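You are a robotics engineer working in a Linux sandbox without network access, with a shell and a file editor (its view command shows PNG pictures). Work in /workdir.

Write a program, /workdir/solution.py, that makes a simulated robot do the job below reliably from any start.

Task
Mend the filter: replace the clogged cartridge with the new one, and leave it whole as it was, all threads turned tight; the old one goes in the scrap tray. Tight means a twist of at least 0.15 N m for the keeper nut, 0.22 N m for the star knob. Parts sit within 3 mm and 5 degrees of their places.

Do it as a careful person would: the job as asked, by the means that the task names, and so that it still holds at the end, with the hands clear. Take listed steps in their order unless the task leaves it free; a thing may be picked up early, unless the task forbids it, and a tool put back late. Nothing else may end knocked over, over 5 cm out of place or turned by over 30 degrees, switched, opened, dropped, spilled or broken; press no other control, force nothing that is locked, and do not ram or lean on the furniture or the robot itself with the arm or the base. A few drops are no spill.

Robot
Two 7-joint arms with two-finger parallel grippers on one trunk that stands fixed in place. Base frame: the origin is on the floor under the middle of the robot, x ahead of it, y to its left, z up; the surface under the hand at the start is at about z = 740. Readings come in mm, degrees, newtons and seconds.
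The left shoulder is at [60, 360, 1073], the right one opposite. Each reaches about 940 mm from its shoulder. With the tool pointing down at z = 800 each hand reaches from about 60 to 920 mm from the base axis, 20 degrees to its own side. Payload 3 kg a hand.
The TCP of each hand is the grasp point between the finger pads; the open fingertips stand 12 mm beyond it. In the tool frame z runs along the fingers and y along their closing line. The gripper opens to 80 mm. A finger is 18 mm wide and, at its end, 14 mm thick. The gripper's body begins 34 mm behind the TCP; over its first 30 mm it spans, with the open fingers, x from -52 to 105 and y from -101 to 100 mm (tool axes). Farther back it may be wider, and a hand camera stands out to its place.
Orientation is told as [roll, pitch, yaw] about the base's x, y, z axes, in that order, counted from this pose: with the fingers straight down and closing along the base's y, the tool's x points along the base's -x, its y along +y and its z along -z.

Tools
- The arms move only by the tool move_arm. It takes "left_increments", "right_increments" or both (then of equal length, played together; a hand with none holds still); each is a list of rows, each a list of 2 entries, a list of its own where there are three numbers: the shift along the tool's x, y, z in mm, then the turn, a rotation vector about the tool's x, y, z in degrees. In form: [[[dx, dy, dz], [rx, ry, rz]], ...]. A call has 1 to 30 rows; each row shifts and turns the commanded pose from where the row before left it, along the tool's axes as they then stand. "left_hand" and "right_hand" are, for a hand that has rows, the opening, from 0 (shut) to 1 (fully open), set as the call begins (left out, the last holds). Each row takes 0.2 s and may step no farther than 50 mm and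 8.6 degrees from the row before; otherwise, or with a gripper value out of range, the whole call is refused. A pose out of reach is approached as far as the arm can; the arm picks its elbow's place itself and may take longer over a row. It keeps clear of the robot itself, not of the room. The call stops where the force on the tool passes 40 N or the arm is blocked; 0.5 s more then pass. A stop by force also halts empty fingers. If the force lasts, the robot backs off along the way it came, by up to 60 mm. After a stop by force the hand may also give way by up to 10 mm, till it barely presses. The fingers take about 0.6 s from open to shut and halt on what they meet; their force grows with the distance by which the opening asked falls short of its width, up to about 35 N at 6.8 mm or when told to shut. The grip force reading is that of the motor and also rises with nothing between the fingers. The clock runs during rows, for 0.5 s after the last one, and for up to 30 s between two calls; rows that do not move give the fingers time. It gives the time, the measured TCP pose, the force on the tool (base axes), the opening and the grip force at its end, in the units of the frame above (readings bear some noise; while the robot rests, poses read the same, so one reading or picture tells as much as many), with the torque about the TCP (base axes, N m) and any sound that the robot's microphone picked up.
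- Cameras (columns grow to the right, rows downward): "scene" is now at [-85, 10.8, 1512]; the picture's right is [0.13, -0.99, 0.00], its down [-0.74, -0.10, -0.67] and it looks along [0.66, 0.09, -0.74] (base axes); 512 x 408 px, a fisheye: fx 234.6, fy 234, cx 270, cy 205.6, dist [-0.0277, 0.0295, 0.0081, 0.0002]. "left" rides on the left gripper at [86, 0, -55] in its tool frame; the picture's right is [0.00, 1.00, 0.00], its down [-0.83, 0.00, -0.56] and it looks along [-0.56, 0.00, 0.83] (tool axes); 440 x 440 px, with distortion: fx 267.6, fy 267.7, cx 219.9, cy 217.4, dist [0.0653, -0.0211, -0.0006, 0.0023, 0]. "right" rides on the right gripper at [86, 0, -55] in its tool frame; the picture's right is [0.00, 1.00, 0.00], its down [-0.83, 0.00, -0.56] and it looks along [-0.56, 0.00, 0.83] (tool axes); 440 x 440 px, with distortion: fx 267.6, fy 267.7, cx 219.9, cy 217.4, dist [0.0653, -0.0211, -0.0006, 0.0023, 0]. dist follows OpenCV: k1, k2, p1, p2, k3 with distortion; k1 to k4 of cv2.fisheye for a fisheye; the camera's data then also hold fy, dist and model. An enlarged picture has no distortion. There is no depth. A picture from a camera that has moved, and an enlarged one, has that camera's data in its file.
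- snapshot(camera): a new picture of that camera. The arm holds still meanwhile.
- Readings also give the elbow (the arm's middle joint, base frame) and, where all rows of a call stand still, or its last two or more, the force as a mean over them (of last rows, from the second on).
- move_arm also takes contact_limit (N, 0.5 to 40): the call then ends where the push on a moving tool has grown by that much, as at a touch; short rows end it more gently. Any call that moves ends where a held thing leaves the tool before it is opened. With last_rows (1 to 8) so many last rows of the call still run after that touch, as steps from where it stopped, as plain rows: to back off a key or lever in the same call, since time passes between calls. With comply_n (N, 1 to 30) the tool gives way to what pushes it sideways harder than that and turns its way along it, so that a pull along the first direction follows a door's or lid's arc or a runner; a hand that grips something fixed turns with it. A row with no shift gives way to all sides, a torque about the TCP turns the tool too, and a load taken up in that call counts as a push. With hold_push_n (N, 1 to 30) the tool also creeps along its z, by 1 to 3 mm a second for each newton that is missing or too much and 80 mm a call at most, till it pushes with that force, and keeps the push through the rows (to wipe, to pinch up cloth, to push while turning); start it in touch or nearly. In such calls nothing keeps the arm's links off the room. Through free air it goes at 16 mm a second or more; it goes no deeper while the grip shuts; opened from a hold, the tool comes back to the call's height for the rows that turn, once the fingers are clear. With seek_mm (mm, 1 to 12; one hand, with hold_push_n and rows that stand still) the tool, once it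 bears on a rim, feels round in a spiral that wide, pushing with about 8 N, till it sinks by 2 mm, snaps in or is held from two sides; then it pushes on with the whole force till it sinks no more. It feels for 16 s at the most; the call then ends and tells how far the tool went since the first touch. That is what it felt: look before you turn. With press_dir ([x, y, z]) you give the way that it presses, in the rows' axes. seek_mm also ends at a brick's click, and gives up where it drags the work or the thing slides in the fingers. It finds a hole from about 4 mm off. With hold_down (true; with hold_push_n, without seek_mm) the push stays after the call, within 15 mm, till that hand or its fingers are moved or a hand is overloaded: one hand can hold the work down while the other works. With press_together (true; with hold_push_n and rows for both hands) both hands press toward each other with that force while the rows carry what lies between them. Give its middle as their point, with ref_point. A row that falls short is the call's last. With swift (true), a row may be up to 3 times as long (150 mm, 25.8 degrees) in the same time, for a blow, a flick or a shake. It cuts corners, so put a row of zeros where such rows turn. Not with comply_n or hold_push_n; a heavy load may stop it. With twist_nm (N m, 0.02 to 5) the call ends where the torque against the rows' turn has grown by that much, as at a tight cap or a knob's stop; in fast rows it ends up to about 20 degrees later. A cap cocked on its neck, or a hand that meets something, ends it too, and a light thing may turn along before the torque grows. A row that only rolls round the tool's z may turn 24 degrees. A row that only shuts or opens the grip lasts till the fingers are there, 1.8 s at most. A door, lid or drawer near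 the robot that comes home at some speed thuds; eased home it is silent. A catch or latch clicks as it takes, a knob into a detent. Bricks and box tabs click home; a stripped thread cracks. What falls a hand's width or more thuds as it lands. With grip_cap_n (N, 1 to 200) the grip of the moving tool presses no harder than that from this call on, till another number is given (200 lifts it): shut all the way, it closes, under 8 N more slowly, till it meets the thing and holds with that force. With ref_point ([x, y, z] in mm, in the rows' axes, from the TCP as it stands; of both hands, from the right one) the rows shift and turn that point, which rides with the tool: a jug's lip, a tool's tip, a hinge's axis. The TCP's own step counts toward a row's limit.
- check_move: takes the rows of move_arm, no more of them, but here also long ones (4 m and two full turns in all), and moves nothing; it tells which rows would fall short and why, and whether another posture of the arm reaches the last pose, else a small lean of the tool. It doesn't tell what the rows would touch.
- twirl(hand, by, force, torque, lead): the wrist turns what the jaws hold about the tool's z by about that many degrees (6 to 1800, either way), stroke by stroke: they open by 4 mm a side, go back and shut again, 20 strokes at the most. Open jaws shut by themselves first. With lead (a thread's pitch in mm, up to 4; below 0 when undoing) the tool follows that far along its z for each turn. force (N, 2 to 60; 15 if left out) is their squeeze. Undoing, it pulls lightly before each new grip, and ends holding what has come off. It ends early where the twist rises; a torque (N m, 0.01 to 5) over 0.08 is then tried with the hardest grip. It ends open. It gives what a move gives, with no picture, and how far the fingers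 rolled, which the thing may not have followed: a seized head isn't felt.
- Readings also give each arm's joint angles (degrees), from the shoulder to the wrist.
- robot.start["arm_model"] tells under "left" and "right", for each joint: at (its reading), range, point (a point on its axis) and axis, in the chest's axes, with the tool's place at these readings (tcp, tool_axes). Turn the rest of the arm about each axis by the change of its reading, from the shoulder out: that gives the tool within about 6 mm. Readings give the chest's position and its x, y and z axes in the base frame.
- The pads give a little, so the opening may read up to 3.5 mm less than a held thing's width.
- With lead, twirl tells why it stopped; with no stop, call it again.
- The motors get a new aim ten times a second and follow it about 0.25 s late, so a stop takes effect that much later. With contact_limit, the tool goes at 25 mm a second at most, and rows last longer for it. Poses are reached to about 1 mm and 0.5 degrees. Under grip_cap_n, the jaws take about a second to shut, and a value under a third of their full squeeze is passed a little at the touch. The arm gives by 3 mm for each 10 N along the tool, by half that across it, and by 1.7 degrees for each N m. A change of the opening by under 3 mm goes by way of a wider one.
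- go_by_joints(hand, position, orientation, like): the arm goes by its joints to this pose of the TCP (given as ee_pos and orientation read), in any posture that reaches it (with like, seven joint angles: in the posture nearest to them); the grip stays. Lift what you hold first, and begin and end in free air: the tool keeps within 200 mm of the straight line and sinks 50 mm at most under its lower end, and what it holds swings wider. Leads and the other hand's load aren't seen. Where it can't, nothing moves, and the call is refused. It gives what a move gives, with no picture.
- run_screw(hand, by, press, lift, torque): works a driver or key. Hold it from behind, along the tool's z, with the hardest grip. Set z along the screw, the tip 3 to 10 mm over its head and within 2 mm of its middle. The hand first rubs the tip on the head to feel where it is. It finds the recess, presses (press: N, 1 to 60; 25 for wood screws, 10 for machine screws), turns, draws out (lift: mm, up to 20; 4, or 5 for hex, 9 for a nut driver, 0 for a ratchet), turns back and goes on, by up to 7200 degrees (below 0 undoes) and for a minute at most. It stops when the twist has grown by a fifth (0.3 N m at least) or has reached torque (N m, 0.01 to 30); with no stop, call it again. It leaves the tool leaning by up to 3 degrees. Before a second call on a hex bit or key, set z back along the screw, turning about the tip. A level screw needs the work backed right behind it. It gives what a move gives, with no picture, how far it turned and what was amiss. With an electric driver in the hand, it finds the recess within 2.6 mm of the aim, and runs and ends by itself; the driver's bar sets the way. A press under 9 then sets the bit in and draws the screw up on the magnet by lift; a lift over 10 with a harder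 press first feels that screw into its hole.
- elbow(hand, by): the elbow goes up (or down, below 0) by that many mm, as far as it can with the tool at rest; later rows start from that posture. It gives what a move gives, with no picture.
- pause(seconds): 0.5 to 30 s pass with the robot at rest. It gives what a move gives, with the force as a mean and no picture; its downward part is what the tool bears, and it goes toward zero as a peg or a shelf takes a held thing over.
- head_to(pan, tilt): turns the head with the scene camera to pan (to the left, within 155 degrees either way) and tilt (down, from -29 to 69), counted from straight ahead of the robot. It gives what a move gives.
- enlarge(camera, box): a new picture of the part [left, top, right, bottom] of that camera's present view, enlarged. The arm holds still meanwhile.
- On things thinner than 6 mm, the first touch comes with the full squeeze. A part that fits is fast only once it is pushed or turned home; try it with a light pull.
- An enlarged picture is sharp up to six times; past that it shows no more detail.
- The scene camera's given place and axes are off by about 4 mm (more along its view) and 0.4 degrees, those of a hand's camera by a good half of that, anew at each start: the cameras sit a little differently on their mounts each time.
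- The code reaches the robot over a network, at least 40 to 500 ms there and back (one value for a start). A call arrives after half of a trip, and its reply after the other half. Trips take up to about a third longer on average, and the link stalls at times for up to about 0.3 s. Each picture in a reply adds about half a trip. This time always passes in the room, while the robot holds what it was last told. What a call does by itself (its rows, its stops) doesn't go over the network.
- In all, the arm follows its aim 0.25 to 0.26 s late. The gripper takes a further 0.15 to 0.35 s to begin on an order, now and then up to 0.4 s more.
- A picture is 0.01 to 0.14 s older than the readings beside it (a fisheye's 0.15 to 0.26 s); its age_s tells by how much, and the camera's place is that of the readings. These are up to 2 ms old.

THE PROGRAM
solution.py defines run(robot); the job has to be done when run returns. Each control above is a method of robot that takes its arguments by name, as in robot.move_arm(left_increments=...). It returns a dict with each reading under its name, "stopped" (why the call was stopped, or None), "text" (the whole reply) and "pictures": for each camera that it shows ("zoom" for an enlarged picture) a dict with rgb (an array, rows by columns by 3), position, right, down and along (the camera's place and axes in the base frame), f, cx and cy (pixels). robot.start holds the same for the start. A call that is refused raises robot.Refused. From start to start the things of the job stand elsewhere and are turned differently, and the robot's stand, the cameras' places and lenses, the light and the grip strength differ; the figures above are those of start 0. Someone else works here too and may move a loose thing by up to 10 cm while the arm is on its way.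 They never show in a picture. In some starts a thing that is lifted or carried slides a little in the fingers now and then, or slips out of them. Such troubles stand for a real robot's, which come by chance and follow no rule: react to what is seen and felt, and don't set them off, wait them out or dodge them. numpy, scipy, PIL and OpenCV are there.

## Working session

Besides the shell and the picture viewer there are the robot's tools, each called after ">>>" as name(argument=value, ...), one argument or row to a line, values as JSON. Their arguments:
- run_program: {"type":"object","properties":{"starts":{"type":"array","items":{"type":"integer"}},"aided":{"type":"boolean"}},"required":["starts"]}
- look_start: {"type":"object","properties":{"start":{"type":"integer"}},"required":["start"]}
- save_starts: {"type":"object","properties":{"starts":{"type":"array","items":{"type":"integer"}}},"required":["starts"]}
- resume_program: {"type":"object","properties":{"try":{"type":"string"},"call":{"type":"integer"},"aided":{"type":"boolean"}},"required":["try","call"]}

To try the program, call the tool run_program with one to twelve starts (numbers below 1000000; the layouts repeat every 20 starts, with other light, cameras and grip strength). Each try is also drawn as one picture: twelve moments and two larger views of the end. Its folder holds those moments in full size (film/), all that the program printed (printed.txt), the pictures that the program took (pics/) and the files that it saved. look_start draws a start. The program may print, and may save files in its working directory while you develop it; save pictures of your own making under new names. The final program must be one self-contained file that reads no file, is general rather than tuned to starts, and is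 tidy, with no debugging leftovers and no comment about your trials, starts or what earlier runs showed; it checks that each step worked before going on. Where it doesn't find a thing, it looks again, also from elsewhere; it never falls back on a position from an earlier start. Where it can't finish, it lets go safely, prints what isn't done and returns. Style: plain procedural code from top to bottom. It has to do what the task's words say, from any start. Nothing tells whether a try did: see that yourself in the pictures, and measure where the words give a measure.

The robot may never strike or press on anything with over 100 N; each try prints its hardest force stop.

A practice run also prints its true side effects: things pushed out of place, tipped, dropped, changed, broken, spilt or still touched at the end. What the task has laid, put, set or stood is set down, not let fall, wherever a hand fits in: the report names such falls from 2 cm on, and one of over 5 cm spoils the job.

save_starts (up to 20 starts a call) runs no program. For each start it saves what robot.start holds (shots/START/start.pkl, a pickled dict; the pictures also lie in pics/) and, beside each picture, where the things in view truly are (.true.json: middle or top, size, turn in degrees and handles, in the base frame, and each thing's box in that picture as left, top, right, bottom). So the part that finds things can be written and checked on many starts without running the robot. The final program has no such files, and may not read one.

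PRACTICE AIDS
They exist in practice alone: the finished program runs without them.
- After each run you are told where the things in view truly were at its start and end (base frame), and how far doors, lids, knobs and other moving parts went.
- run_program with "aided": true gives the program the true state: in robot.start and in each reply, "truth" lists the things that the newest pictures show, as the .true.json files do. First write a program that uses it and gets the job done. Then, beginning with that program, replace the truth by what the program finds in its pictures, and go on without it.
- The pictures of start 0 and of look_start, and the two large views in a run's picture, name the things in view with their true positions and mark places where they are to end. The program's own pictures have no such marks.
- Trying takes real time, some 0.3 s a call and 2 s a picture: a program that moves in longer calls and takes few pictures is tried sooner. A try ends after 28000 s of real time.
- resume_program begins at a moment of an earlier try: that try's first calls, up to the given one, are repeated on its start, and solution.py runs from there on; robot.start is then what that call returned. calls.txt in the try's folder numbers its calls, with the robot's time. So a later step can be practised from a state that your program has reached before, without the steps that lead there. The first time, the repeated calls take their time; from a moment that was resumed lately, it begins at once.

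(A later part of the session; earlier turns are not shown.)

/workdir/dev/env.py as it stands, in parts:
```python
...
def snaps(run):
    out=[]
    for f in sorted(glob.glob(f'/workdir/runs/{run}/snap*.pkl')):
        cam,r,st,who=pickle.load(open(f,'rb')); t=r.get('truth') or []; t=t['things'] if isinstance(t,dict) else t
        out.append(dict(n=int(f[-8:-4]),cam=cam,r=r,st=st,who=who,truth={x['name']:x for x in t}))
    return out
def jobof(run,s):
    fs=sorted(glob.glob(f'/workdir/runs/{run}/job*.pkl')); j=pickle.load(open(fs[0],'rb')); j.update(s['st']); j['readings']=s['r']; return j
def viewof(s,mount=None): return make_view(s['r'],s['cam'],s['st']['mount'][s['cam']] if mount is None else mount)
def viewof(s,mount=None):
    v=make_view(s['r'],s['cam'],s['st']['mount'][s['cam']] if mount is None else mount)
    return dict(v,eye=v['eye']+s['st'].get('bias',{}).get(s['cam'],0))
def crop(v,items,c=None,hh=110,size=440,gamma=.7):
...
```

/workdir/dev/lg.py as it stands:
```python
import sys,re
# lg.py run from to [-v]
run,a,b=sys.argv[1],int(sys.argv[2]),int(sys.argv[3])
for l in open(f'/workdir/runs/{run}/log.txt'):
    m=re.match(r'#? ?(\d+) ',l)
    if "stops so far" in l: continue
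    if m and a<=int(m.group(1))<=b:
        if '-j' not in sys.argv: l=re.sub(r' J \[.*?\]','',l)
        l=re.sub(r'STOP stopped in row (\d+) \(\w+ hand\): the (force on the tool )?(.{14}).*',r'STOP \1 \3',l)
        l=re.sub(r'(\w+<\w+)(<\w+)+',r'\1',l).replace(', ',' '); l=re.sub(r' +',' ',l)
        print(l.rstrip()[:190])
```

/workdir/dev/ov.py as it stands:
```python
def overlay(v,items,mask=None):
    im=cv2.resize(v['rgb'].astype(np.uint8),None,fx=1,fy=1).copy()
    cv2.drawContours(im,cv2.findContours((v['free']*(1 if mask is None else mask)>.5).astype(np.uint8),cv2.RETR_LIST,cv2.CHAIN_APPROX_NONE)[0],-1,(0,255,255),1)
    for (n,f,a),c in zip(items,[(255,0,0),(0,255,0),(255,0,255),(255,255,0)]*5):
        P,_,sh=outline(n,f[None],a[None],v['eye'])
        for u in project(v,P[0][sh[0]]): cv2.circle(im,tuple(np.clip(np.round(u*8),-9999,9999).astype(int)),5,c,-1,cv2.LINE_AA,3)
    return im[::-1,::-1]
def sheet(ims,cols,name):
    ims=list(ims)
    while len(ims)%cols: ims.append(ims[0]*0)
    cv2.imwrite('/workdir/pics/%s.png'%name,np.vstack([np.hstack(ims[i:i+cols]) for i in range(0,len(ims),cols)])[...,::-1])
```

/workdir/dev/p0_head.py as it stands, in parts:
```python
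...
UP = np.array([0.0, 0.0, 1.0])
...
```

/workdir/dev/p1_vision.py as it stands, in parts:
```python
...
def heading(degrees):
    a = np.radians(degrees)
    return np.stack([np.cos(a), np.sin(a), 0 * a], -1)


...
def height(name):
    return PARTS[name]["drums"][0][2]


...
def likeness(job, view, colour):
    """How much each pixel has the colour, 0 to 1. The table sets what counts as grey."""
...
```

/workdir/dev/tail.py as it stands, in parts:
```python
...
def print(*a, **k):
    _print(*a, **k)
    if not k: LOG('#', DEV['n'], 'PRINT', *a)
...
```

```bash
cd /workdir && for s in 0 7 8; do echo == $s; grep -E "^# [0-9]+ (hand|hold|slide|PRINT|tray) " runs/016_start$s/log.txt | sed -E 's/ +/ /g; s/TRUE.*\], //' | cut -c1-125 | awk '/hand clogged/{f=1} f' | head -64; done
```

```text
== 0
# 264 hand clogged cartridge 1.03/0.00 [ 0.2 -0.4 -0. ] t0 | 0.51/0.51 [ 0.1 0.8 -0. ] t0 0)
# 268 slide 0 [ 0.38 -0.34 0.19]
# 271 tray [ 8. 12. -92.] 0.3431925895536812
# 274 tray [-5. 0. 1.] 0.2761678991533484
# 277 hand clogged cartridge 1.03/0.00 [0.1 1. 0.1] t0 | 0.73/0.73 [0.2 0.9 0.8] t0 0)
# 279 PRINT Setback: the clogged cartridge met something on its way down.
# 283 hand clogged cartridge 1.03/0.00 [-0.6 0.7 1.1] t0 | 0.84/0.77 [-0.2 0.9 -0. ] t0 0)
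# 294 hand clogged cartridge 1.03/0.00 [-0.2 0.9 -0. ] t0 | 0.77/0.77 [-0.1 1. -0. ] t0 0)
# 298 tray [-1. 0. 0.] 0.24892254522981433
# 301 tray [-3. -2. -1.] 0.5288100256068152
# 304 hand clogged cartridge 1.03/0.00 [0.2 0.8 0.6] t0 | 0.73/0.70 [0.5 0.5 0.1] t0 0)
# 311 tray [ 7. -6. 92.] 0.6779450505417822
# 320 hand new cartridge 0.99/0.00 [ 0.3 0.5 -0. ] t0 | 0.59/0.59 [-0.1 -0.4 -0. ] t0 0)
# 325 hand new cartridge 0.99/0.00 [ 0.6 0. -0.4] t0 | 0.67/0.53 [-0. -0.7 -0.4] t0 0)
# 338 hand new cartridge 1.02/0.00 [ 0.1 0.1 -0. ] t0 | 0.85/0.85 [ 0.6 0.9 -0. ] t0 0)
# 342 hand new cartridge 1.02/0.00 [ 0.4 1.2 -0. ] t0 | 0.76/0.68 [0.9 1.1 0.6] t0 0)
# 342 hold new cartridge [-0.12 -0.95 -0.25 0. 0.1 0. ]
# 351 slide 0 [ 0.19 -0.23 0.76]
# 363 hand carbon block 1.02/0.00 [-0.2 -0.1 -0. ] t0 | 0.52/0.52 [-0.4 0.6 -0. ] t0 0)
# 367 hand carbon block 1.02/0.00 [ 0.4 0.1 -0.2] t0 | 0.67/0.67 [ 0.3 -0.4 -0.1] t0 0)
# 367 hold carbon block [-0.03 -0.25 0.15 0. 0.1 0. ]
# 375 slide 0 [ 0.8 0.84 -0.04]
# 387 hand keeper nut 1.01/0.00 [-0.5 -0.3 -0. ] t0 | 0.73/0.73 [-0.4 -0.4 -0. ] t0 0)
# 391 hand keeper nut 1.01/0.00 [-0.4 -0.2 -0.9] t0 | 0.56/0.58 [-0.4 0. -1.3] t0 0)
# 391 hold keeper nut [0. 0. 0.54 0. 0.1 0. ]
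# 398 slide 0 [ 0.01 0.43 -1.04]
# 471 PRINT The keeper nut is tight: 0.31 N m.
# 494 hand filter bowl 1.00/0.00 [ 0.7 1. -0.5] t0 | 0.53/0.53 [ 0.6 0.2 -0.5] t0 0)
# 498 hand filter bowl 1.00/0.00 [0.2 0. 0.3] t0 | 0.54/0.51 [-0.3 -0.3 -0.1] t0 0)
# 498 hold filter bowl [ 0.12 -0.07 1.41 0. 0. 0. ]
# 507 slide 0 [ 0.21 -0.24 -0.47]
# 518 hand sealing collar 1.07/0.00 [-0.1 0.4 -0.5] t0 | 0.66/0.66 [-0.2 -0.9 -0.5] t0 0)
# 522 hand sealing collar 1.07/0.00 [ 1.3 0.3 -0.6] t0 | 0.64/0.45 [ 6.6 -3.7 -5.2] t0 0)
# 522 hold sealing collar [-6.62 3.82 4.54 0. -0.2 0. ]
# 522 PRINT Setback: the sealing collar has shifted in the fingers.
# 526 hand sealing collar 1.07/0.00 [ 6.9 -3.4 -5.8] t0 | 0.66/0.64 [ 6.1 -3.6 -5.6] t0 0)
# 537 hand sealing collar 1.07/0.00 [ 0.3 0.3 -1.5] t0 | 0.70/0.70 [ 1.1 -1.3 -1.5] t0 0)
# 541 hand sealing collar 1.07/0.00 [ 1.5 -0.7 -1.1] t0 | 0.65/0.41 [ 5.2 -3.7 -4.3] t0 0)
# 541 hold sealing collar [-6.33 3.65 3.01 0. -0. 0. ]
# 541 PRINT Setback: the sealing collar has shifted in the fingers.
# 545 hand sealing collar 1.07/0.00 [ 5.7 -2.4 -4.3] t0 | 0.69/0.71 [ 4.8 -2.6 -3.5] t0 1)
# 556 hand sealing collar 1.03/0.00 [-0.4 1.2 -1.5] t0 | 0.71/0.71 [ 2.1 -1.4 -1.5] t0 0)
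# 560 hand sealing collar 1.03/0.00 [ 2. -0.7 -1.9] t0 | 0.66/0.45 [ 1.8 -1.5 -2. ] t0 0)
# 560 hold sealing collar [-3.5 2.02 -0.14 0. -0.2 0. ]
# 566 slide 0 [-0.1 -0.33 21.28]
# 567 hand sealing collar 1.03/0.00 [ 2.7 -0.7 -1.2] t0 | 0.64/0.46 [ 2. -1.5 -1.3] t0 0)
# 569 slide 1 [ 0.57 -0.02 20.43]
# 574 slide 2 [ 2.04 0.47 -1.69]
# 587 hand star knob 0.98/0.00 [ 0.6 0.1 -0. ] t0 | 0.69/0.69 [-0.2 -0.6 -0. ] t0 0)
# 591 hand star knob 0.98/0.00 [ 0.3 0.6 -0.2] t0 | 0.70/0.56 [ 0. -0.2 -0.3] t0 0)
# 591 hold star knob [ 0.41 -0.23 -0.65 0. -0.2 0. ]
# 597 slide 0 [ 0.44 0.75 -0.81]
# 694 PRINT The star knob is tight: 0.41 N m.
# 697 PRINT The filter is whole and tight, with the new cartridge; the clogged one is in the tray.
== 7
# 241 hand clogged cartridge 1.00/0.00 [ 0.8 0.5 -0.6] t0 | 0.56/0.56 [ 0.1 1.7 -0.6] t0 0)
# 245 slide 0 [-0.83 -0.45 -1.21]
# 248 tray [1. 1. 1.] 0.34519639918238304
# 251 hand clogged cartridge 1.00/0.00 [ 0.1 1.4 -0.1] t0 | 0.82/0.58 [-0.7 1.4 -0.1] t0 0)
# 258 tray [-1. 3. -1.] 0.6429825010237499
# 268 hand new cartridge 1.02/0.00 [ 1.5 0.1 -0.6] t0 | 0.67/0.67 [ 2.4 -0.5 -0.6] t0 0)
# 273 hand new cartridge 1.02/0.00 [ 2. -0.8 -0.7] t0 | 0.62/0.55 [ 1.9 0.1 -0.8] t0 0)
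# 287 hand new cartridge 1.00/0.00 [ 1.2 2. -0.6] t0 | 0.89/0.89 [ 0.3 1.6 -0.6] t0 0)
# 291 hand new cartridge 1.00/0.00 [ 0.3 0.2 -0.3] t0 | 0.80/0.59 [-0.1 2.6 -1.9] t0 2)
# 291 hold new cartridge [-0.23 -1.91 2.97 0. 0.4 0. ]
# 297 slide 0 [ 0.3 1.81 74.88]
# 298 hand new cartridge 1.00/0.00 [ 1.2 2.1 -1.8] t1 | 0.74/0.50 [ 0.3 1.9 -0.4] t1 1)
# 303 slide 1 [-0.3 0.39 -0.12]
# 308 PRINT Setback: the new cartridge does not show on the rod.
# 379 PRINT Setback: the new cartridge is not to be found.
# 396 hand carbon block 1.00/0.00 [ 0.9 0.2 -0.6] t0 | 0.55/0.55 [-0. 0.5 -0.6] t0 0)
# 400 hand carbon block 1.00/0.00 [ 1.2 0.7 -0.7] t0 | 0.62/0.51 [ 0.3 0.7 -0.5] t0 0)
# 400 hold carbon block [-0.05 -0.39 0.91 0. 0.1 0. ]
# 408 slide 0 [ 1.09 0.12 -0.07]
# 420 hand keeper nut 0.99/0.00 [ 0.8 0.6 -0.6] t0 | 0.75/0.75 [-0.1 0.7 -0.6] t0 0)
# 423 PRINT Setback: the keeper nut slipped out of the fingers.
# 439 hand keeper nut 1.00/0.00 [ 0.6 0.5 -0.6] t0 | 0.71/0.71 [-0.1 0.5 -0.6] t0 0)
# 443 hand keeper nut 1.00/0.00 [ 0.8 0.1 -0.6] t0 | 0.52/0.35 [-0. 0.7 0.2] t0 0)
# 443 hold keeper nut [-0.12 -1. -0.21 0. 0.2 0. ]
# 449 slide 0 [0.76 0.44 0.45]
# 540 PRINT The keeper nut is tight: 0.32 N m.
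# 553 hand filter bowl 1.02/0.00 [-0.1 0.1 -0.1] t0 | 0.56/0.56 [ 1.3 -0.4 -0.1] t0 0)
# 557 hand filter bowl 1.02/0.00 [ 1.9 -1.5 -0.5] t0 | 0.53/0.49 [ 1.9 -0.7 -0.6] t0 0)
# 557 hold filter bowl [-0.13 0.06 0.79 0. -0.1 0. ]
# 566 slide 0 [ 0.3 -0.6 0.17]
# 577 hand sealing collar 1.06/0.00 [ 0. 0.2 -1.1] t0 | 0.62/0.62 [ 1.4 -0.4 -1.1] t0 0)
# 581 hand sealing collar 1.06/0.00 [ 1.5 -0.5 -0.7] t0 | 0.64/0.42 [ 5.2 -1.7 -3.6] t0 0)
# 581 hold sealing collar [-4.38 2.01 2.37 0. -0.1 0. ]
# 587 slide 0 [-0.1 0.84 19.9 ]
# 588 hand sealing collar 1.06/0.00 [ 4.9 -1.7 -4.2] t0 | 0.64/0.40 [ 4.5 -1.6 -3.6] t0 1)
# 590 slide 1 [ 0.3 -0.19 20.69]
# 592 slide 2 [ 1.24 -0.4 20.63]
# 596 slide 3 [-1.86 -0.11 20.51]
# 598 slide 4 [ 0.56 1.19 20.54]
# 600 slide 5 [-0.38 -1.4 20.4 ]
# 602 slide 6 [ 1.06 1.09 20.54]
# 604 slide 7 [-1.36 -1.21 20.51]
# 608 slide 8 [-0.63 -0.3 20.74]
# 610 slide 9 [ 1.65 -0.61 20.31]
# 615 slide 10 [ 2.95 -0.61 19.91]
# 618 slide 11 [-2.07 0.06 20.51]
# 622 slide 12 [ 0.35 2.39 20.51]
# 626 slide 13 [-0.03 -2.11 20.34]
# 628 slide 14 [ 1.66 2.32 20.51]
# 630 slide 15 [-1.84 -1.78 20.51]
# 632 slide 16 [-1.65 1.49 20.71]
# 634 slide 17 [ 3.27 -2. 17.84]
# 634 PRINT Setback: the sealing collar is caught on the rod.
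# 651 hand star knob 1.00/0.00 [ 0.9 -0.4 -0.6] t0 | 0.74/0.74 [ 1.4 -0.2 -0.6] t0 0)
# 655 hand star knob 1.00/0.00 [ 0.6 -0.9 4.3] t0 | 0.71/0.66 [ 0.8 -0.4 -1.2] t0 2)
# 655 hold star knob [-0.1 0.05 6. 0. 0. 0. ]
# 661 slide 0 [ 0.78 -0.05 5.85]
# 662 hand star knob 1.00/0.00 [ 0.8 -0.6 -0.8] t0 | 0.70/0.64 [ 1.2 -0.2 -0.9] t0 2)
# 666 slide 1 [ 0.43 -0.66 -0.59]
# 736 PRINT The star knob is tight: 0.48 N m.
# 739 PRINT The filter is whole and tight, with the new cartridge; the clogged one is in the tray.
== 8
# 240 hand clogged cartridge 1.04/0.00 [ 0.3 -1. 0.3] t0 | 0.51/0.51 [-0.4 -1.6 0.3] t0 0)
# 244 slide 0 [-0.21 0.25 0.7 ]
# 247 tray [ 8. 12. -84.] 0.2971596387169251
# 250 tray [0. 0. 0.] 0.21758540813364866
# 253 tray [ 1. -1. -6.] 0.5137005830702602
# 256 hand clogged cartridge 1.04/0.00 [ 0.4 -1.4 0.6] t0 | 0.69/0.55 [-0.2 -1.7 0.2] t0 0)
# 263 tray [ -7. -10. -90.] 0.538863311703721
# 272 hand new cartridge 1.02/0.00 [ 0.4 -0.3 0.3] t0 | 0.71/0.71 [ 1.1 -0.6 0.3] t0 0)
# 277 hand new cartridge 1.02/0.00 [ 1.2 -0.1 -0.2] t0 | 0.67/0.70 [ 1.2 -0. 0.3] t0 0)
# 291 hand new cartridge 1.03/0.00 [ 0. -1.9 0.3] t0 | 0.83/0.83 [ 0. -0.7 0.3] t0 0)
# 295 hand new cartridge 1.03/0.00 [ 0.7 -0.6 0.8] t0 | 0.65/0.60 [ 0.2 -1.1 1.1] t0 0)
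# 295 hold new cartridge [-0.06 -0.53 -0.85 0. 0.2 0. ]
# 304 slide 0 [ 0.12 -0.26 0.61]
# 316 hand carbon block 1.03/0.00 [ 0.6 -1.8 0.3] t0 | 0.55/0.55 [-0.3 -0.6 0.3] t0 0)
# 320 hand carbon block 1.03/0.00 [ 0.6 0. -0.2] t0 | 0.63/0.63 [ 0.1 -0.7 1.1] t0 0)
# 320 hold carbon block [ 0.06 0.45 -0.16 0. 0. 0. ]
# 328 slide 0 [ 0.73 -0.14 1.02]
# 340 hand keeper nut 1.02/0.00 [ 0.1 -0.5 0.3] t0 | 0.73/0.73 [-0.3 -1. 0.3] t0 0)
# 344 hand keeper nut 1.02/0.00 [-0.1 -0.8 0.6] t0 | 0.44/0.46 [-0.3 -0.6 -0.2] t0 0)
# 344 hold keeper nut [0.11 0.92 1.32 0. 0. 0. ]
# 351 slide 0 [-0.23 0.69 5.64]
# 352 hand keeper nut 1.02/0.00 [ 0.1 -1.3 -0.5] t0 | 0.41/0.38 [-0. -0.7 5.1] t0 0)
# 354 slide 1 [ 0.26 -0.82 4.44]
# 356 slide 2 [ 0.64 -0.52 4.44]
# 361 slide 3 [-0.13 -0.43 4.43]
# 366 slide 4 [0.26 0.38 4.54]
# 369 slide 5 [ 0.36 -0.72 4.44]
# 372 slide 6 [0.45 0.46 4.44]
# 375 slide 7 [ 0.02 -0.25 4.64]
# 380 slide 8 [0.05 0.43 4.54]
# 382 slide 9 [ 0.53 -0.66 4.54]
# 387 slide 10 [1.11 0.38 7.34]
# 392 slide 11 [-1.44 -0.1 11.74]
# 397 slide 12 [ 0.31 1.38 10.94]
# 402 slide 13 [ 0.21 -1.3 11.84]
# 406 slide 14 [ 1.51 1.31 11.34]
# 411 slide 15 [-1. -1.31 11.63]
# 416 slide 16 [-0.99 0.94 11.34]
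# 419 slide 17 [ 1.76 -0.98 11.64]
# 419 PRINT Setback: the keeper nut is caught on the rod.
# 501 PRINT The keeper nut is tight: 0.37 N m.
# 575 hand keeper nut 1.01/0.00 [ 0.3 -1. 1.2] t0 | 0.39/0.39 [ 0.1 -0.4 1.2] t0 1)
# 577 slide 0 [0.12 0.34 0.56]
# 577 PRINT Setback: the keeper nut did not go home.
# 581 hand keeper nut 1.01/0.00 [ 0.1 -0.3 1.3] t0 | 0.50/0.53 [ 0.7 -1. 0.1] t0 0)
# 592 hand keeper nut 1.02/0.00 [ 0.3 -1.5 0.3] t0 | 0.75/0.75 [-0.1 -1.3 0.3] t0 0)
# 596 hand keeper nut 1.02/0.00 [ 0.2 -1. 0.4] t0 | 0.46/0.50 [ 0.2 -0.5 1.5] t0 1)
# 596 hold keeper nut [-0.01 -0.12 -0.16 0. 0. 0. ]
# 602 slide 0 [ 0.02 -0.35 0.42]
# 679 PRINT The keeper nut is tight: 0.31 N m.
# 752 hand keeper nut 1.04/0.00 [0.6 0.3 0.7] t1 | 0.37/0.37 [ 1.1 -0.2 0.7] t1 1)
# 754 slide 0 [ 0.13 0.01 -0.95]
# 754 PRINT Setback: the keeper nut did not go home.
# 758 hand keeper nut 1.04/0.00 [ 0.9 -0.5 0.4] t0 | 0.41/0.46 [ 1.2 -1.2 -1.6] t0 0)
# 769 hand keeper nut 1.02/0.00 [ 0.7 -1.6 0.3] t0 | 0.74/0.74 [ 0.2 -1.4 0.3] t0 0)
# 773 hand keeper nut 1.02/0.00 [ 0.9 -0.7 0.5] t0 | 0.51/0.46 [ 0.5 -1.1 -0.1] t0 0)
# 773 hold keeper nut [0.04 0.33 0.52 0. 0.2 0. ]
# 780 slide 0 [-0.27 -0.14 5.74]
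# 781 hand keeper nut 1.02/0.00 [ 0.1 -2.1 -0.4] t0 | 0.43/0.45 [-0.1 -0.8 5.9] t0 0)
# 783 slide 1 [ 0.41 -0.3 5.06]
# 785 slide 2 [0.82 0.1 4.86]
# 790 slide 3 [-0.14 -0.29 4.96]
# 795 slide 4 [0.19 0.42 5.26]
# 797 slide 5 [ 0.49 -0.48 4.96]
```

```bash
cd /workdir && cat > dev/t_slides.py <<'E'
exec(open('/workdir/dev/env.py').read())
for run in sys.argv[1:]:
    prev=None
    for s in snaps(run):
        h=s['st']['held']
        if not h or h['name'] not in s['truth'] or s['cam']!=h['hand']: continue
        t=s['truth'][h['name']]; p=np.array(s['r'][h['hand']+'_ee_pos']); o=s['r'][h['hand']+'_orientation']
        d=np.array(t['centre'])-p; d=np.array([d@heading(o[2]),d@heading(o[2]+90),d[2]])
        if 'close_on' in s['who']: prev=d
        elif prev is not None:
            if np.linalg.norm(d-prev)>1.6 or t['tilt']>1: print(run,s['n'],h['name'],s['who'][18:40],'d',d-prev,'tilt',t['tilt'],'pitch',o[1])
            prev=d
E
python3 dev/t_slides.py 016_start{0,3,5,7,8,19}; python3 dev/lg.py 016_start7 419 438; cat > /tmp/a.py <<'E'
exec(open('/workdir/dev/env.py').read())
ims=[]
for run,ns in (('016_start0',(518,522,271,274)),('016_start8',(352,505,247)),('016_start19',(301,))):
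  for s in snaps(run):
    if s['n'] in ns:
        j=jobof(run,s); v=viewof(s)
        if 'scrap' in s['who']:
            vote=(likeness(j,v,'orange')-likeness(j,v,'grey'))*v['free']
            ims.append(v['rgb'].astype(np.uint8)[::-1,::-1]); 
            if s['n']==271: ims.append(np.dstack([(vote*127+127).astype(np.uint8)]*3)[::-1,::-1])
        else:
            n=j['held']['name'] if j['held'] else ('keeper nut' if s['n']==505 else 'new cartridge'); t=s['truth'][n]
            ims.append(crop(v,[(n,np.array(t['centre'])-height(n)/2*UP,UP)],hh=70))
sheet(ims,3,'a')
E
python3 /tmp/a.py
```

```text
016_start7 100 sealing collar set_down<park<take_off d [-0.05 -0.36  0.4 ] tilt 2 pitch 0.3
016_start7 291 new cartridge slip_on<put_on d [-1.39  0.63 -0.3 ] tilt 2 pitch 68.4
016_start7 655 star knob slip_on<put_on d [ 0.47  0.46 -4.9 ] tilt 2 pitch 0.0
016_start7 662 star knob slide<slip_on<put_on d [-0.1  -0.49 -0.4 ] tilt 2 pitch -0.1
016_start8 1037 sealing collar set_down<park<free_han d [ 1.82 -0.83 -0.2 ] tilt 1 pitch 0.0
419 946.8 close_on<pick_up r [581.2 -79.2 755.9] [0.1 42.8 -89.1] F [0.4 0.7 0.2] Tz -0.01 op 30.8
# 420 hand keeper nut 0.99/0.00 [ 0.8 0.6 -0.6] t0 | 0.75/0.75 [-0.1 0.7 -0.6] t0 TRUE ([581.0 -80.0 747.0] 0)
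421 949.2 pick_up<fetch r [582.3 -79.7 780.2] [0.1 42.8 -89.0] F [1.0 0.3 1.2] Tz -0.03 op 30.8
423 952.5 travel<go r [646.9 47.0 947.1] [-0.3 42.6 -96.8] F [0.0 0.3 -0.4] Tz -0.03 op 0.0 STOP 11 held thing lef
# 423 TEXT ['heard: thud']
# 423 PRINT Setback: the keeper nut slipped out of the fingers.
424 954.2 let_go<free_hand r [646.9 46.9 947.0] [-0.3 42.7 -96.8] F [-0.3 0.1 0.0] Tz -0.01 op 46.5
427 959.9 travel<take_up r [621.4 -168.9 922.0] [-0.3 42.7 -96.8] F [0.3 0.6 -0.1] Tz 0.0 op 80.2
# 428 loose keeper nut 0.72/0.72 [-0. 1.3 -0.6] t0 | 0.06/0.51 [-21.7 -5.6 8.2] t90 TRUE ([621.0 -3.0 747.0] 0)
# 428 loose keeper nut -0.23/0.12 [-211.7 149.4 -0.6] t0 | -0.19/0.15 [-210.4 146.1 8.2] t90 TRUE ([621.0 -3.0 747.0] 0)
# 428 loose keeper nut -0.17/0.13 [-147.6 -251.6 -0.6] t0 | -0.36/0.16 [-148.9 -250.4 8.2] t90 TRUE ([621.0 -3.0 747.0] 0)
# 428 loose keeper nut -0.20/0.16 [-142.8 166. -0.6] t0 | -0.15/0.33 [-132.2 161.6 8.2] t90 TRUE ([621.0 -3.0 747.0] 0)
430 963.2 travel<take_up r [605.8 -126.7 795.4] [0.2 42.7 -96.8] F [-0.1 -0.5 -0.1] Tz -0.01 op 80.2
# 431 loose keeper nut 0.71/0.71 [-0.4 1.3 -0.6] t0 | 0.10/0.40 [-17.1 -10.9 8.2] t90 TRUE ([621.0 -3.0 747.0] 0)
433 966.1 travel<take_up r [618.9 -1.1 780.5] [0.2 42.6 -96.8] F [-0.2 0.4 0.3] Tz 0.02 op 56.2
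# 435 loose keeper nut 0.73/0.73 [-0.3 0.6 -0.6] t0 | 0.34/0.42 [5.3 7.2 8.2] t90 TRUE ([621.0 -3.0 747.0] 0)
436 968.0 settle<pick_up r [620.2 -2.5 780.5] [-0.5 43.1 -97.3] F [-0.2 0.4 -0.2] Tz -0.01 op 56.2
437 970.6 pick_up<fetch r [620.9 -3.0 755.6] [0.1 43.2 -96.9] F [-0.3 0.4 -0.1] Tz 0.04 op 56.2
438 972.2 close_on<pick_up r [620.9 -3.0 755.7] [0.1 43.2 -96.9] F [0.0 -0.6 0.0] Tz 0.01 op 31.0
```

View /workdir/pics/a.png

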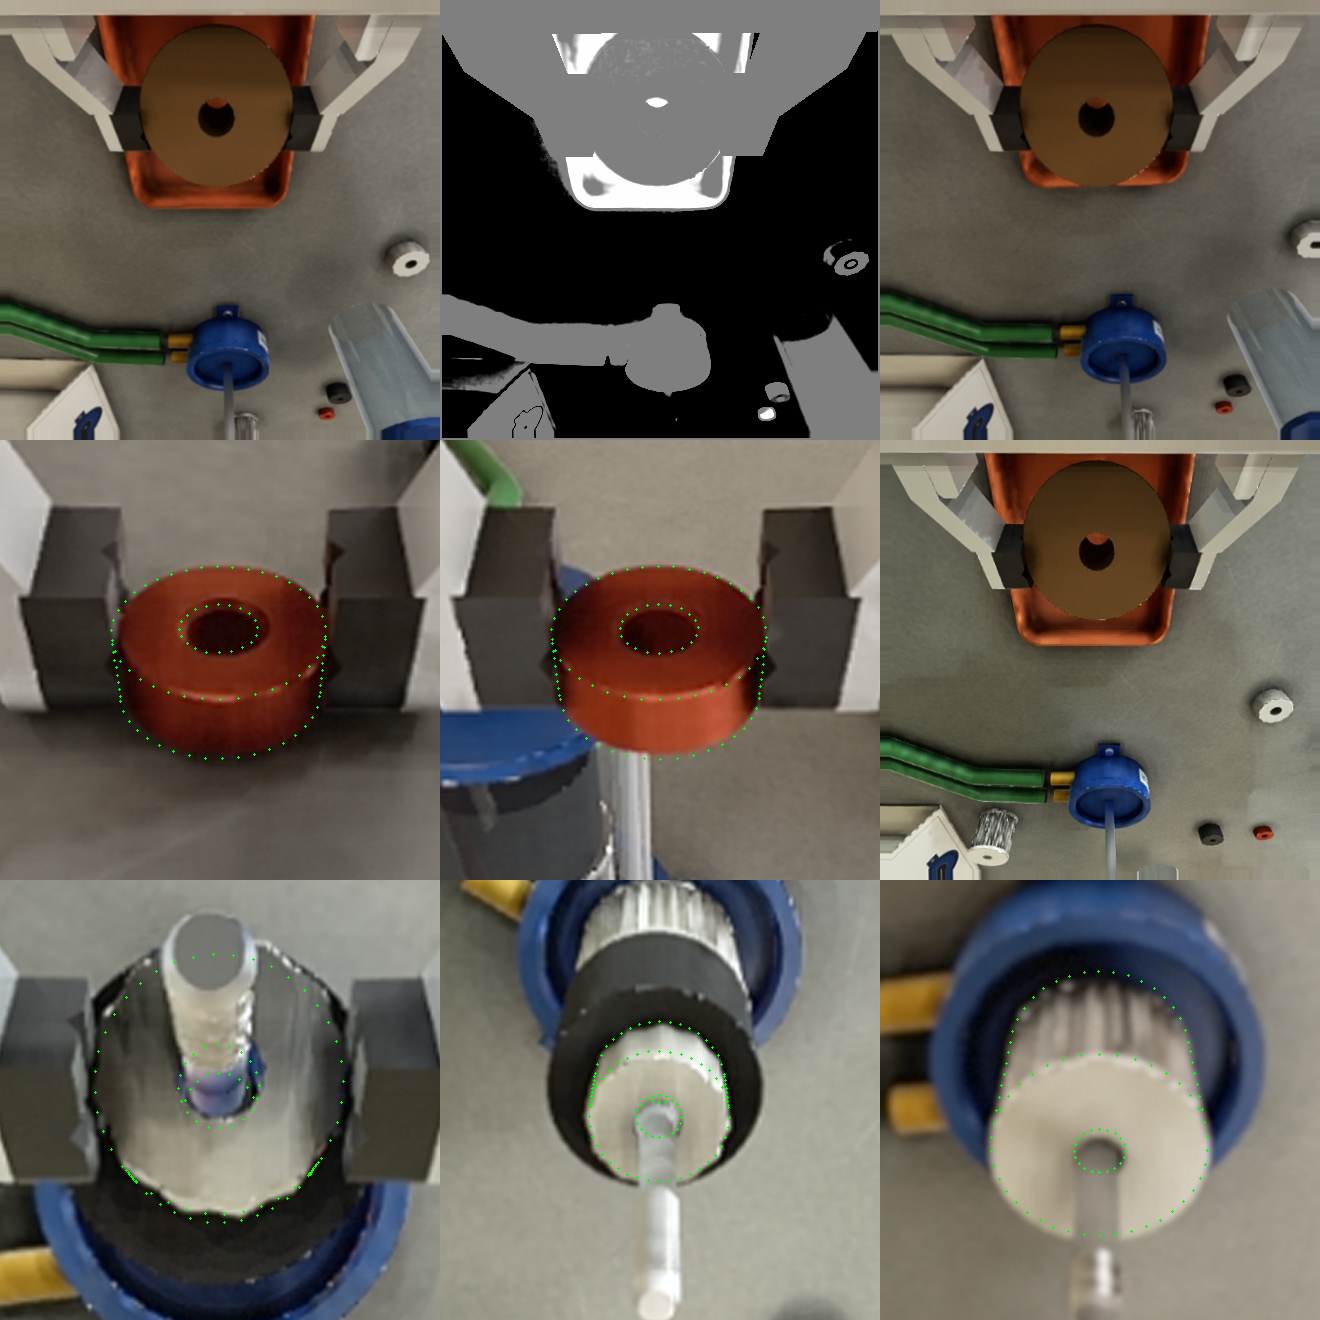

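```bash
cd /workdir && for s in 0 7 19; do echo == $s; grep -E " tight |screw_on.*STOP|TEXT.*heard|is tight" runs/016_start$s/log.txt | sed -E 's/# [0-9]+ tight (keeper|star) \w+ //; s/.*\] (\[[^]]*\]) F.*(Tz [-0-9.]+).*STOP.*/\nSTOP \1 \2/; s/0\././g; s/ +/ /g' | tr '\n' ' ' | sed 's/STOP/\nSTOP/g'; echo; done; python3 dev/lg.py 016_start0 597 626
```

```text
== 0
 
STOP [-.1, 43.2, -134.6] Tz -.09 [.07 .08 .04 .07] [.22 .09 .1 .1 ] [.31 .17 .14 .22] [.15 .38 .25 .36] # 471 PRINT The keeper nut is tight: .31 N m.  
STOP [-.4, .4, -121.9] Tz .08 [.12 .02 .13 .06] [.08 .06 .09 .03] [.16 .12 .06 .09] [.11 .08 .02 .08] [.17 .11 .17 .1 ] [.29 .21 .1 .11] [.32 .27 .27 .15] [.24 .08 .11 .03] [.46 .22 .29 .09] [.11 .18 .05 .03] [.23 .15 .01 .15] [.27 .01 .02 .1 ] [.16 .07 .15 .23] [.12 .11 .04 .26] [.22 .21 .05 .01] [.41 .15 .31 .03] [.36 .5 .34 .01] # 694 PRINT The star knob is tight: .41 N m. 
== 7
# 423 TEXT ['heard: thud']  
STOP [.1, 43.4, -87.5] Tz -.28 [.36 .35 .05 .32] # 540 PRINT The keeper nut is tight: .32 N m.  
STOP [-.2, .0, -11.7] Tz -.07 [.17 .11 .05 .1 ] [.21 .06 .18 .05] [.24 .15 .16 .11] [.2 .23 .14 .23] [.37 .22 .26 .24] [.27 .03 .25 . ] [.48 .25 .22 .03] [.52 .22 .28 .27] [.66 .47 .36 .45] # 736 PRINT The star knob is tight: .48 N m. 
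== 19
 
STOP [.3, 42.5, -56.0] Tz -.13 [.22 .24 .12 .07] [.32 .28 .11 .29] [.39 .4 .06 .07] # 501 PRINT The keeper nut is tight: .32 N m.  
STOP [.2, -.2, -13.0] Tz .02 [.04 .07 .16 . ] [.17 .01 .12 .04] [.17 .03 .17 .02] [.25 .13 .27 .08] [.33 .32 .07 .21] [.11 .39 .27 .16] [.48 .34 .1 .24] [.28 .15 .06 .23] [.48 .54 .42 .37] # 925 PRINT The star knob is tight: .48 N m. 
597 1254.3 slide<slip_on l [685.5 -0.4 926.5] [-0.2 -0.4 -30.0] F [3.2 0.2 -0.6] Tz -0.02 op 32.8 STOP 6 changed by as
# 597 slide 0 [ 0.44 0.75 -0.81]
598 1255.6 let_go<slip_on l [684.6 -1.2 926.6] [-0.2 -0.4 -30.0] F [0.5 0.1 0.4] Tz -0.02 op 52.7
599 1258.8 settle<screw_on l [684.9 -0.4 927.5] [0.3 -0.1 40.2] F [0.1 -0.3 0.4] Tz 0.03 op 52.7
600 1265.6 stroke<screw_on l [685.2 0.0 926.8] [-0.1 -0.1 -159.8] F [-2.0 3.4 3.7] Tz 0.03 op 33.1
601 1270.3 stroke<screw_on l [685.2 -1.1 926.9] [0.2 0.2 40.1] F [0.0 -0.4 0.2] Tz 0.01 op 46.9
602 1276.9 stroke<screw_on l [685.3 0.2 926.0] [0.0 -0.1 -160.0] F [-1.1 2.4 4.3] Tz -0.01 op 32.9
603 1281.5 stroke<screw_on l [685.3 -0.7 926.3] [0.3 0.0 40.0] F [0.3 0.2 0.3] Tz 0.01 op 46.8
604 1288.4 stroke<screw_on l [685.1 0.1 925.5] [-0.1 0.1 -160.0] F [-3.1 2.9 5.3] Tz 0.0 op 32.4
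605 1293.0 stroke<screw_on l [685.0 -0.1 925.4] [0.4 0.0 40.0] F [-0.3 -0.7 -0.3] Tz -0.04 op 47.3
606 1299.8 stroke<screw_on l [685.5 -0.1 924.8] [-0.1 0.2 -159.9] F [2.2 2.6 1.6] Tz 0.01 op 33.3
607 1304.3 stroke<screw_on l [685.3 -0.8 924.0] [0.1 0.0 40.1] F [0.4 0.9 0.4] Tz 0.0 op 47.3
608 1311.1 stroke<screw_on l [685.0 -0.1 923.2] [-0.3 0.1 -160.0] F [-1.3 2.8 1.9] Tz 0.03 op 31.9
609 1315.3 stroke<screw_on l [684.6 -1.0 923.7] [0.4 0.1 39.9] F [0.0 0.9 0.0] Tz 0.0 op 46.9
610 1322.1 stroke<screw_on l [685.7 0.1 923.2] [0.0 0.0 -159.7] F [-0.8 3.5 2.2] Tz -0.03 op 33.4
611 1326.2 stroke<screw_on l [684.8 -1.3 923.3] [0.2 0.2 40.0] F [0.2 0.0 -0.3] Tz 0.0 op 47.2
612 1333.0 stroke<screw_on l [685.6 0.2 922.3] [0.1 0.1 -160.2] F [-1.0 3.5 1.0] Tz 0.02 op 31.8
613 1337.6 stroke<screw_on l [684.0 -1.0 922.2] [0.4 -0.1 40.0] F [-0.1 -0.2 -0.7] Tz 0.03 op 47.0
614 1344.5 stroke<screw_on l [685.4 0.1 921.4] [0.0 0.0 -159.9] F [-3.4 3.6 2.2] Tz 0.01 op 33.3
615 1348.9 stroke<screw_on l [684.9 -0.9 921.4] [0.3 -0.1 40.1] F [0.4 -0.7 0.0] Tz 0.0 op 47.0
616 1355.7 stroke<screw_on l [685.6 0.2 920.7] [-0.1 0.1 -159.9] F [1.0 2.9 2.2] Tz 0.0 op 32.0
617 1360.2 stroke<screw_on l [684.7 -0.9 920.3] [0.3 0.1 39.8] F [-0.5 0.7 -0.7] Tz -0.01 op 47.1
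618 1367.0 stroke<screw_on l [685.7 0.5 920.0] [-0.1 -0.1 -160.1] F [-2.0 2.4 1.3] Tz 0.02 op 33.0
619 1371.7 stroke<screw_on l [685.0 -1.4 920.2] [0.6 -0.1 39.9] F [0.8 -0.2 -0.1] Tz 0.0 op 47.0
620 1377.4 stroke<screw_on l [684.4 -0.7 919.4] [-0.4 0.4 -121.9] F [-0.2 -1.6 0.3] Tz 0.08 op 31.7 STOP 24 torque grew by
621 1378.4 screw_on<put_on l [685.6 0.5 919.4] [-0.3 0.4 -122.3] F [-0.3 0.7 0.0] Tz 0.01 op 46.8
622 1384.0 settle<screw_on l [684.5 -1.6 919.2] [0.2 0.0 40.3] F [-0.4 0.0 0.6] Tz 0.0 op 46.8
623 1385.1 settle<screw_on l [684.5 -1.7 920.6] [-0.1 -0.4 39.7] F [0.1 -0.5 -0.3] Tz -0.01 op 46.8
624 1386.1 settle<screw_on l [684.6 -0.7 920.3] [-0.2 0.3 40.2] F [0.1 0.1 0.5] Tz -0.02 op 46.8
625 1388.0 feel_tight<screw_on l [684.5 -0.6 920.3] [-0.1 0.3 40.2] F [1.0 0.6 0.3] Tz 0.01 op 33.1
626 1389.0 feel_tight<screw_on l [684.5 -0.6 920.3] [-0.2 0.4 37.2] F [1.4 -1.1 -0.1] Tz 0.12 op 33.1
```

```bash
cd /workdir && ls runs | tr '\n' ' '; for r in runs/01[2-4]*; do echo; echo $r; wc -l $r/printed.txt; done; grep -l -i "twirl" runs/*/calls.txt
```

```text
003_start0 004_start0 005_start0 006_start0 007_start0 008_start0 009_start0 010_start0 011_start1 011_start10 011_start11 011_start13 011_start14 011_start2 011_start3 011_start4 011_start5 011_start6 011_start7 011_start9 012_start0 013_start0 013_start11 014_start0 015_start0 016_start0 016_start11 016_start13 016_start19 016_start3 016_start5 016_start7 016_start8 
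runs/012_start0
13 runs/012_start0/printed.txt

runs/013_start0
26 runs/013_start0/printed.txt

runs/013_start11
26 runs/013_start11/printed.txt

runs/014_start0
11 runs/014_start0/printed.txt
runs/004_start0/calls.txt
runs/005_start0/calls.txt
runs/006_start0/calls.txt
runs/007_start0/calls.txt
runs/008_start0/calls.txt
runs/009_start0/calls.txt
runs/010_start0/calls.txt
```

```bash
cd /workdir && grep -i "twirl" runs/004_start0/calls.txt runs/01{0,2}_start0/calls.txt | cut -c1-160; grep -i -A2 "twirl" runs/004_start0/printed.txt | cut -c1-260 | head; for r in 007 008 009 010; do echo $r $(wc -l < runs/${r}_start0/printed.txt); done; cut -c1-150 runs/010_start0/printed.txt | tail -42
```

```text
runs/004_start0/calls.txt:16 79.4 s twirl
runs/004_start0/calls.txt:18 144.2 s twirl
runs/004_start0/calls.txt:20 208.4 s twirl
runs/004_start0/calls.txt:22 227.4 s twirl
runs/010_start0/calls.txt:16 79.4 s twirl
runs/010_start0/calls.txt:18 144.2 s twirl
runs/010_start0/calls.txt:20 208.4 s twirl
runs/010_start0/calls.txt:22 227.4 s twirl
runs/010_start0/calls.txt:612 1369.5 s twirl
runs/010_start0/calls.txt:614 1436.1 s twirl
runs/010_start0/calls.txt:616 1465.0 s twirl
twirl t 79.4 [684.5, 0.1, 922.2] [0.6, -0.1, -179.7] F [-0.2, 0.7, 0.6] T [0.0, -0.03, 0.0] op 51.3 0.1 J [6.4, 44.4, 31.8, 81.5, -25.4, 61.6, -137.1] stop None
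   TEXT ['fingers rolled: -720.0', 'strokes: 5']
TRUTH tw0 [('new cartridge', [655.0, 234.0, 765.0], [52.0, 52.0, 50.0], 123.0, 0), ('carbon block', [685.0, 0.0, 838.0], [52.0, 52.0, 36.0], -90.0, 0), ('filter bowl', [685.0, 0.0, 833.0], [75.0, 75.0, 127.0], -90.0, 0), ('sealing collar', [685.0, 0.0, 901.0],
twirl t 144.2 [684.7, 0.0, 926.1] [0.3, 0.2, -178.7] F [0.2, 1.3, -0.1] T [0.01, 0.0, 0.01] op 51.3 0.0 J [6.4, 43.8, 31.7, 81.9, -25.0, 61.2, -138.3] stop None
   TEXT ['fingers rolled: -720.0', 'strokes: 5']
TRUTH tw1 [('new cartridge', [655.0, 234.0, 765.0], [52.0, 52.0, 50.0], 123.0, 0), ('carbon block', [685.0, 0.0, 838.0], [52.0, 52.0, 36.0], -90.0, 0), ('filter bowl', [685.0, 0.0, 833.0], [75.0, 75.0, 127.0], -90.0, 0), ('sealing collar', [685.0, 0.0, 901.0],
twirl t 208.4 [684.5, 0.0, 929.7] [-0.3, 0.8, -178.3] F [-0.4, 0.1, 0.1] T [0.02, -0.03, 0.03] op 51.2 0.1 J [5.9, 43.1, 32.0, 82.9, -24.8, 60.2, -138.7] stop None
   TEXT ['fingers rolled: -720.0', 'strokes: 5']
TRUTH tw2 [('new cartridge', [655.0, 234.0, 765.0], [52.0, 52.0, 50.0], 123.0, 0), ('carbon block', [685.0, 0.0, 838.0], [52.0, 52.0, 36.0], -90.0, 0), ('filter bowl', [685.0, 0.0, 833.0], [75.0, 75.0, 127.0], -90.0, 0), ('sealing collar', [685.0, 0.0, 901.0],
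twirl t 227.4 [684.6, -1.0, 934.9] [0.6, 0.8, -118.5] F [0.5, 1.0, -0.8] T [-0.02, -0.01, -0.02] op 33.0 27.5 J [-0.8, 46.1, 41.8, 82.4, -32.8, 62.9, -194.8] stop it has come off its thread and is still held
007 68
008 100
009 40
010 79
glide [685.   0. 945.] [  0.   0. 150.] t 1297.0 [684.8, 0.0, 945.4] [0.3, 0.1, 150.2] F [0.6, 0.5, -0.6] T [-0.02, 0.0, 0.01] op 33.2 35.3 J [7, 42, 
TRUTH knob5 star knob [([685.0, 0.0, 939.0], 58.0, 0)]
glide [685.   0. 920.] [  0.   0. 150.] t 1300.3 [684.7, -0.0, 927.4] [0.2, 0.1, 150.2] F [0.5, -1.3, 0.2] T [0.01, 0.06, -0.03] op 33.2 35.3 J [7, 43
TRUTH knob6 star knob [([685.0, 0.0, 921.0], 58.0, 0)]
twirl t 1369.5 [684.8, 0.5, 923.3] [-0.1, -0.1, -81.0] F [0.1, -0.4, 0.5] T [0.0, -0.01, -0.02] op 51.7 0.1 J [37, 39, -9, 82, 7, 58, 107] stop None
   TEXT ['fingers rolled: 1130.0', 'strokes: 7']
TRUTH knob7 star knob [([685.0, 0.0, 917.0], 6.0, 0)]
twirl t 1436.1 [684.8, 0.3, 920.5] [-0.9, 0.1, -81.6] F [0.1, 0.7, -0.8] T [0.02, -0.04, 0.0] op 51.6 0.0 J [37, 40, -9, 81, 8, 59, 107] stop None
   TEXT ['fingers rolled: 900.0', 'strokes: 6']
TRUTH knob7 star knob [([685.0, 0.0, 914.0], -175.0, 0)]
twirl t 1465.0 [684.7, 0.0, 920.3] [-0.1, 0.8, -9.0] F [-0.2, -0.8, 0.1] T [-0.02, -0.01, 0.01] op 51.6 0.2 J [27, 40, 2, 82, -1, 58, 39] stop the twi
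   TEXT ['fingers rolled: 135.0', 'strokes: 3', 'stopped: the twist at the wrist rose to the torque asked for']
TRUTH knob7 star knob [([685.0, 0.0, 914.0], 42.0, 0)]
glide [685.    0.  919.5] [ 0.  0. 60.] t 1468.3 [684.7, 0.2, 918.1] [0.0, 0.3, 60.2] F [0.9, -0.1, -0.2] T [0.01, 0.0, 0.01] op 51.6 0.0 J [19, 40, 1
glide [685.    0.  919.5] [ 0.  0. 60.] t 1469.3 [685.0, -0.0, 920.7] [0.3, -0.1, 60.2] F [0.4, 0.5, -0.3] T [0.0, -0.04, -0.02] op 51.6 0.1 J [18, 40
grip 0 t 1471.2 [685.0, -0.0, 920.5] [0.0, -0.3, 60.2] F [1.5, 0.3, 0.6] T [-0.1, 0.01, -0.13] op 33.0 35.5 J [18, 40, 14, 82, -10, 57, -24] stop None
[0.0, -0.2, 58.0] 33.0 [-0.08, 0.05, 0.18, -0.12, 0.14] [([685.0, 0.0, 914.0], 40.0, 0)]
[0.0, -0.3, 55.9] 33.0 [0.01, -0.14, -0.17, -0.05, 0.19] [([685.0, 0.0, 914.0], 39.0, 0)]
[0.0, -0.3, 54.0] 33.0 [0.26, 0.11, 0.26, 0.15, -0.1] [([685.0, 0.0, 914.0], 39.0, 0)]
[0.0, -0.3, 51.8] 33.4 [0.33, 0.21, 0.21, -0.09, -0.18] [([685.0, 0.0, 914.0], 39.0, 0)]
[0.0, -0.2, 49.9] 32.9 [0.1, 0.16, 0.06, -0.16, -0.19] [([685.0, 0.0, 914.0], 39.0, 0)]
[0.0, -0.1, 48.0] 32.8 [-0.03, 0.09, 0.06, 0.08, -0.22] [([685.0, 0.0, 914.0], 39.0, 0)]
[0.0, -0.1, 46.0] 32.5 [0.06, -0.01, 0.01, -0.03, -0.25] [([685.0, 0.0, 914.0], 39.0, 0)]
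[0.0, -0.1, 43.7] 32.2 [0.03, 0.02, -0.04, 0.04, -0.22] [([685.0, 0.0, 914.0], 40.0, 0)]
[0.0, 0.0, 41.8] 32.1 [-0.18, 0.17, -0.34, -0.12, 0.04] [([685.0, 0.0, 914.0], 40.0, 0)]
[0.0, 0.0, 40.2] 32.1 [-0.01, -0.26, 0.12, 0.06, -0.23] [([685.0, 0.0, 914.0], 40.0, 0)]
[0.1, 0.0, 41.9] 32.1 [0.19, -0.3, 0.24, 0.1, -0.28] [([685.0, 0.0, 914.0], 41.0, 0)]
[0.1, -0.1, 44.0] 32.1 [-0.19, 0.27, 0.08, -0.28, -0.01] [([685.0, 0.0, 914.0], 44.0, 0)]
[0.1, 0.0, 45.8] 32.1 [-0.17, -0.25, 0.11, 0.17, -0.15] [([685.0, 0.0, 914.0], 45.0, 0)]
[0.0, -0.1, 48.1] 32.1 [0.0, -0.05, 0.02, 0.07, -0.13] [([685.0, 0.0, 914.0], 48.0, 0)]
[0.0, -0.1, 49.9] 32.1 [-0.12, -0.07, 0.05, -0.01, -0.18] [([685.0, 0.0, 914.0], 49.0, 0)]
[-0.1, -0.4, 51.9] 32.1 [-0.08, -0.17, 0.0, -0.03, -0.04] [([685.0, 0.0, 914.0], 51.0, 0)]
[-0.2, -0.6, 53.8] 32.1 [-0.05, -0.09, -0.03, -0.02, -0.01] [([685.0, 0.0, 914.0], 53.0, 0)]
[-0.3, -0.5, 55.7] 32.1 [-0.04, -0.09, -0.01, -0.05, -0.08] [([685.0, 0.0, 914.0], 55.0, 0)]
[-0.1, -0.2, 57.8] 32.1 [-0.08, -0.04, -0.04, -0.03, -0.05] [([685.0, 0.0, 914.0], 58.0, 0)]
[-0.1, -0.3, 59.8] 32.1 [-0.03, 0.02, -0.01, -0.08, -0.04] [([685.0, 0.0, 914.0], 60.0, 0)]
[0.0, -0.2, 61.8] 32.1 [-0.05, 0.0, -0.02, -0.06, -0.07] [([685.0, 0.0, 914.0], 62.0, 0)]
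[0.0, -0.2, 64.1] 32.1 [-0.08, -0.03, -0.06, -0.03, -0.02] [([685.0, 0.0, 914.0], 64.0, 0)]
[0.0, -0.2, 65.9] 32.1 [-0.05, -0.04, -0.03, -0.05, -0.07] [([685.0, 0.0, 914.0], 66.0, 0)]
[0.0, -0.2, 67.7] 32.1 [-0.05, -0.03, -0.03, 0.0, 0.02] [([685.0, 0.0, 914.0], 68.0, 0)]
[0.0, -0.2, 69.9] 32.1 [-0.03, -0.03, 0.0, -0.07, 0.03] [([685.0, 0.0, 914.0], 70.0, 0)]
[0.0, -0.2, 72.0] 32.1 [-0.06, -0.02, -0.05, -0.03, -0.03] [([685.0, 0.0, 914.0], 72.0, 0)]
```

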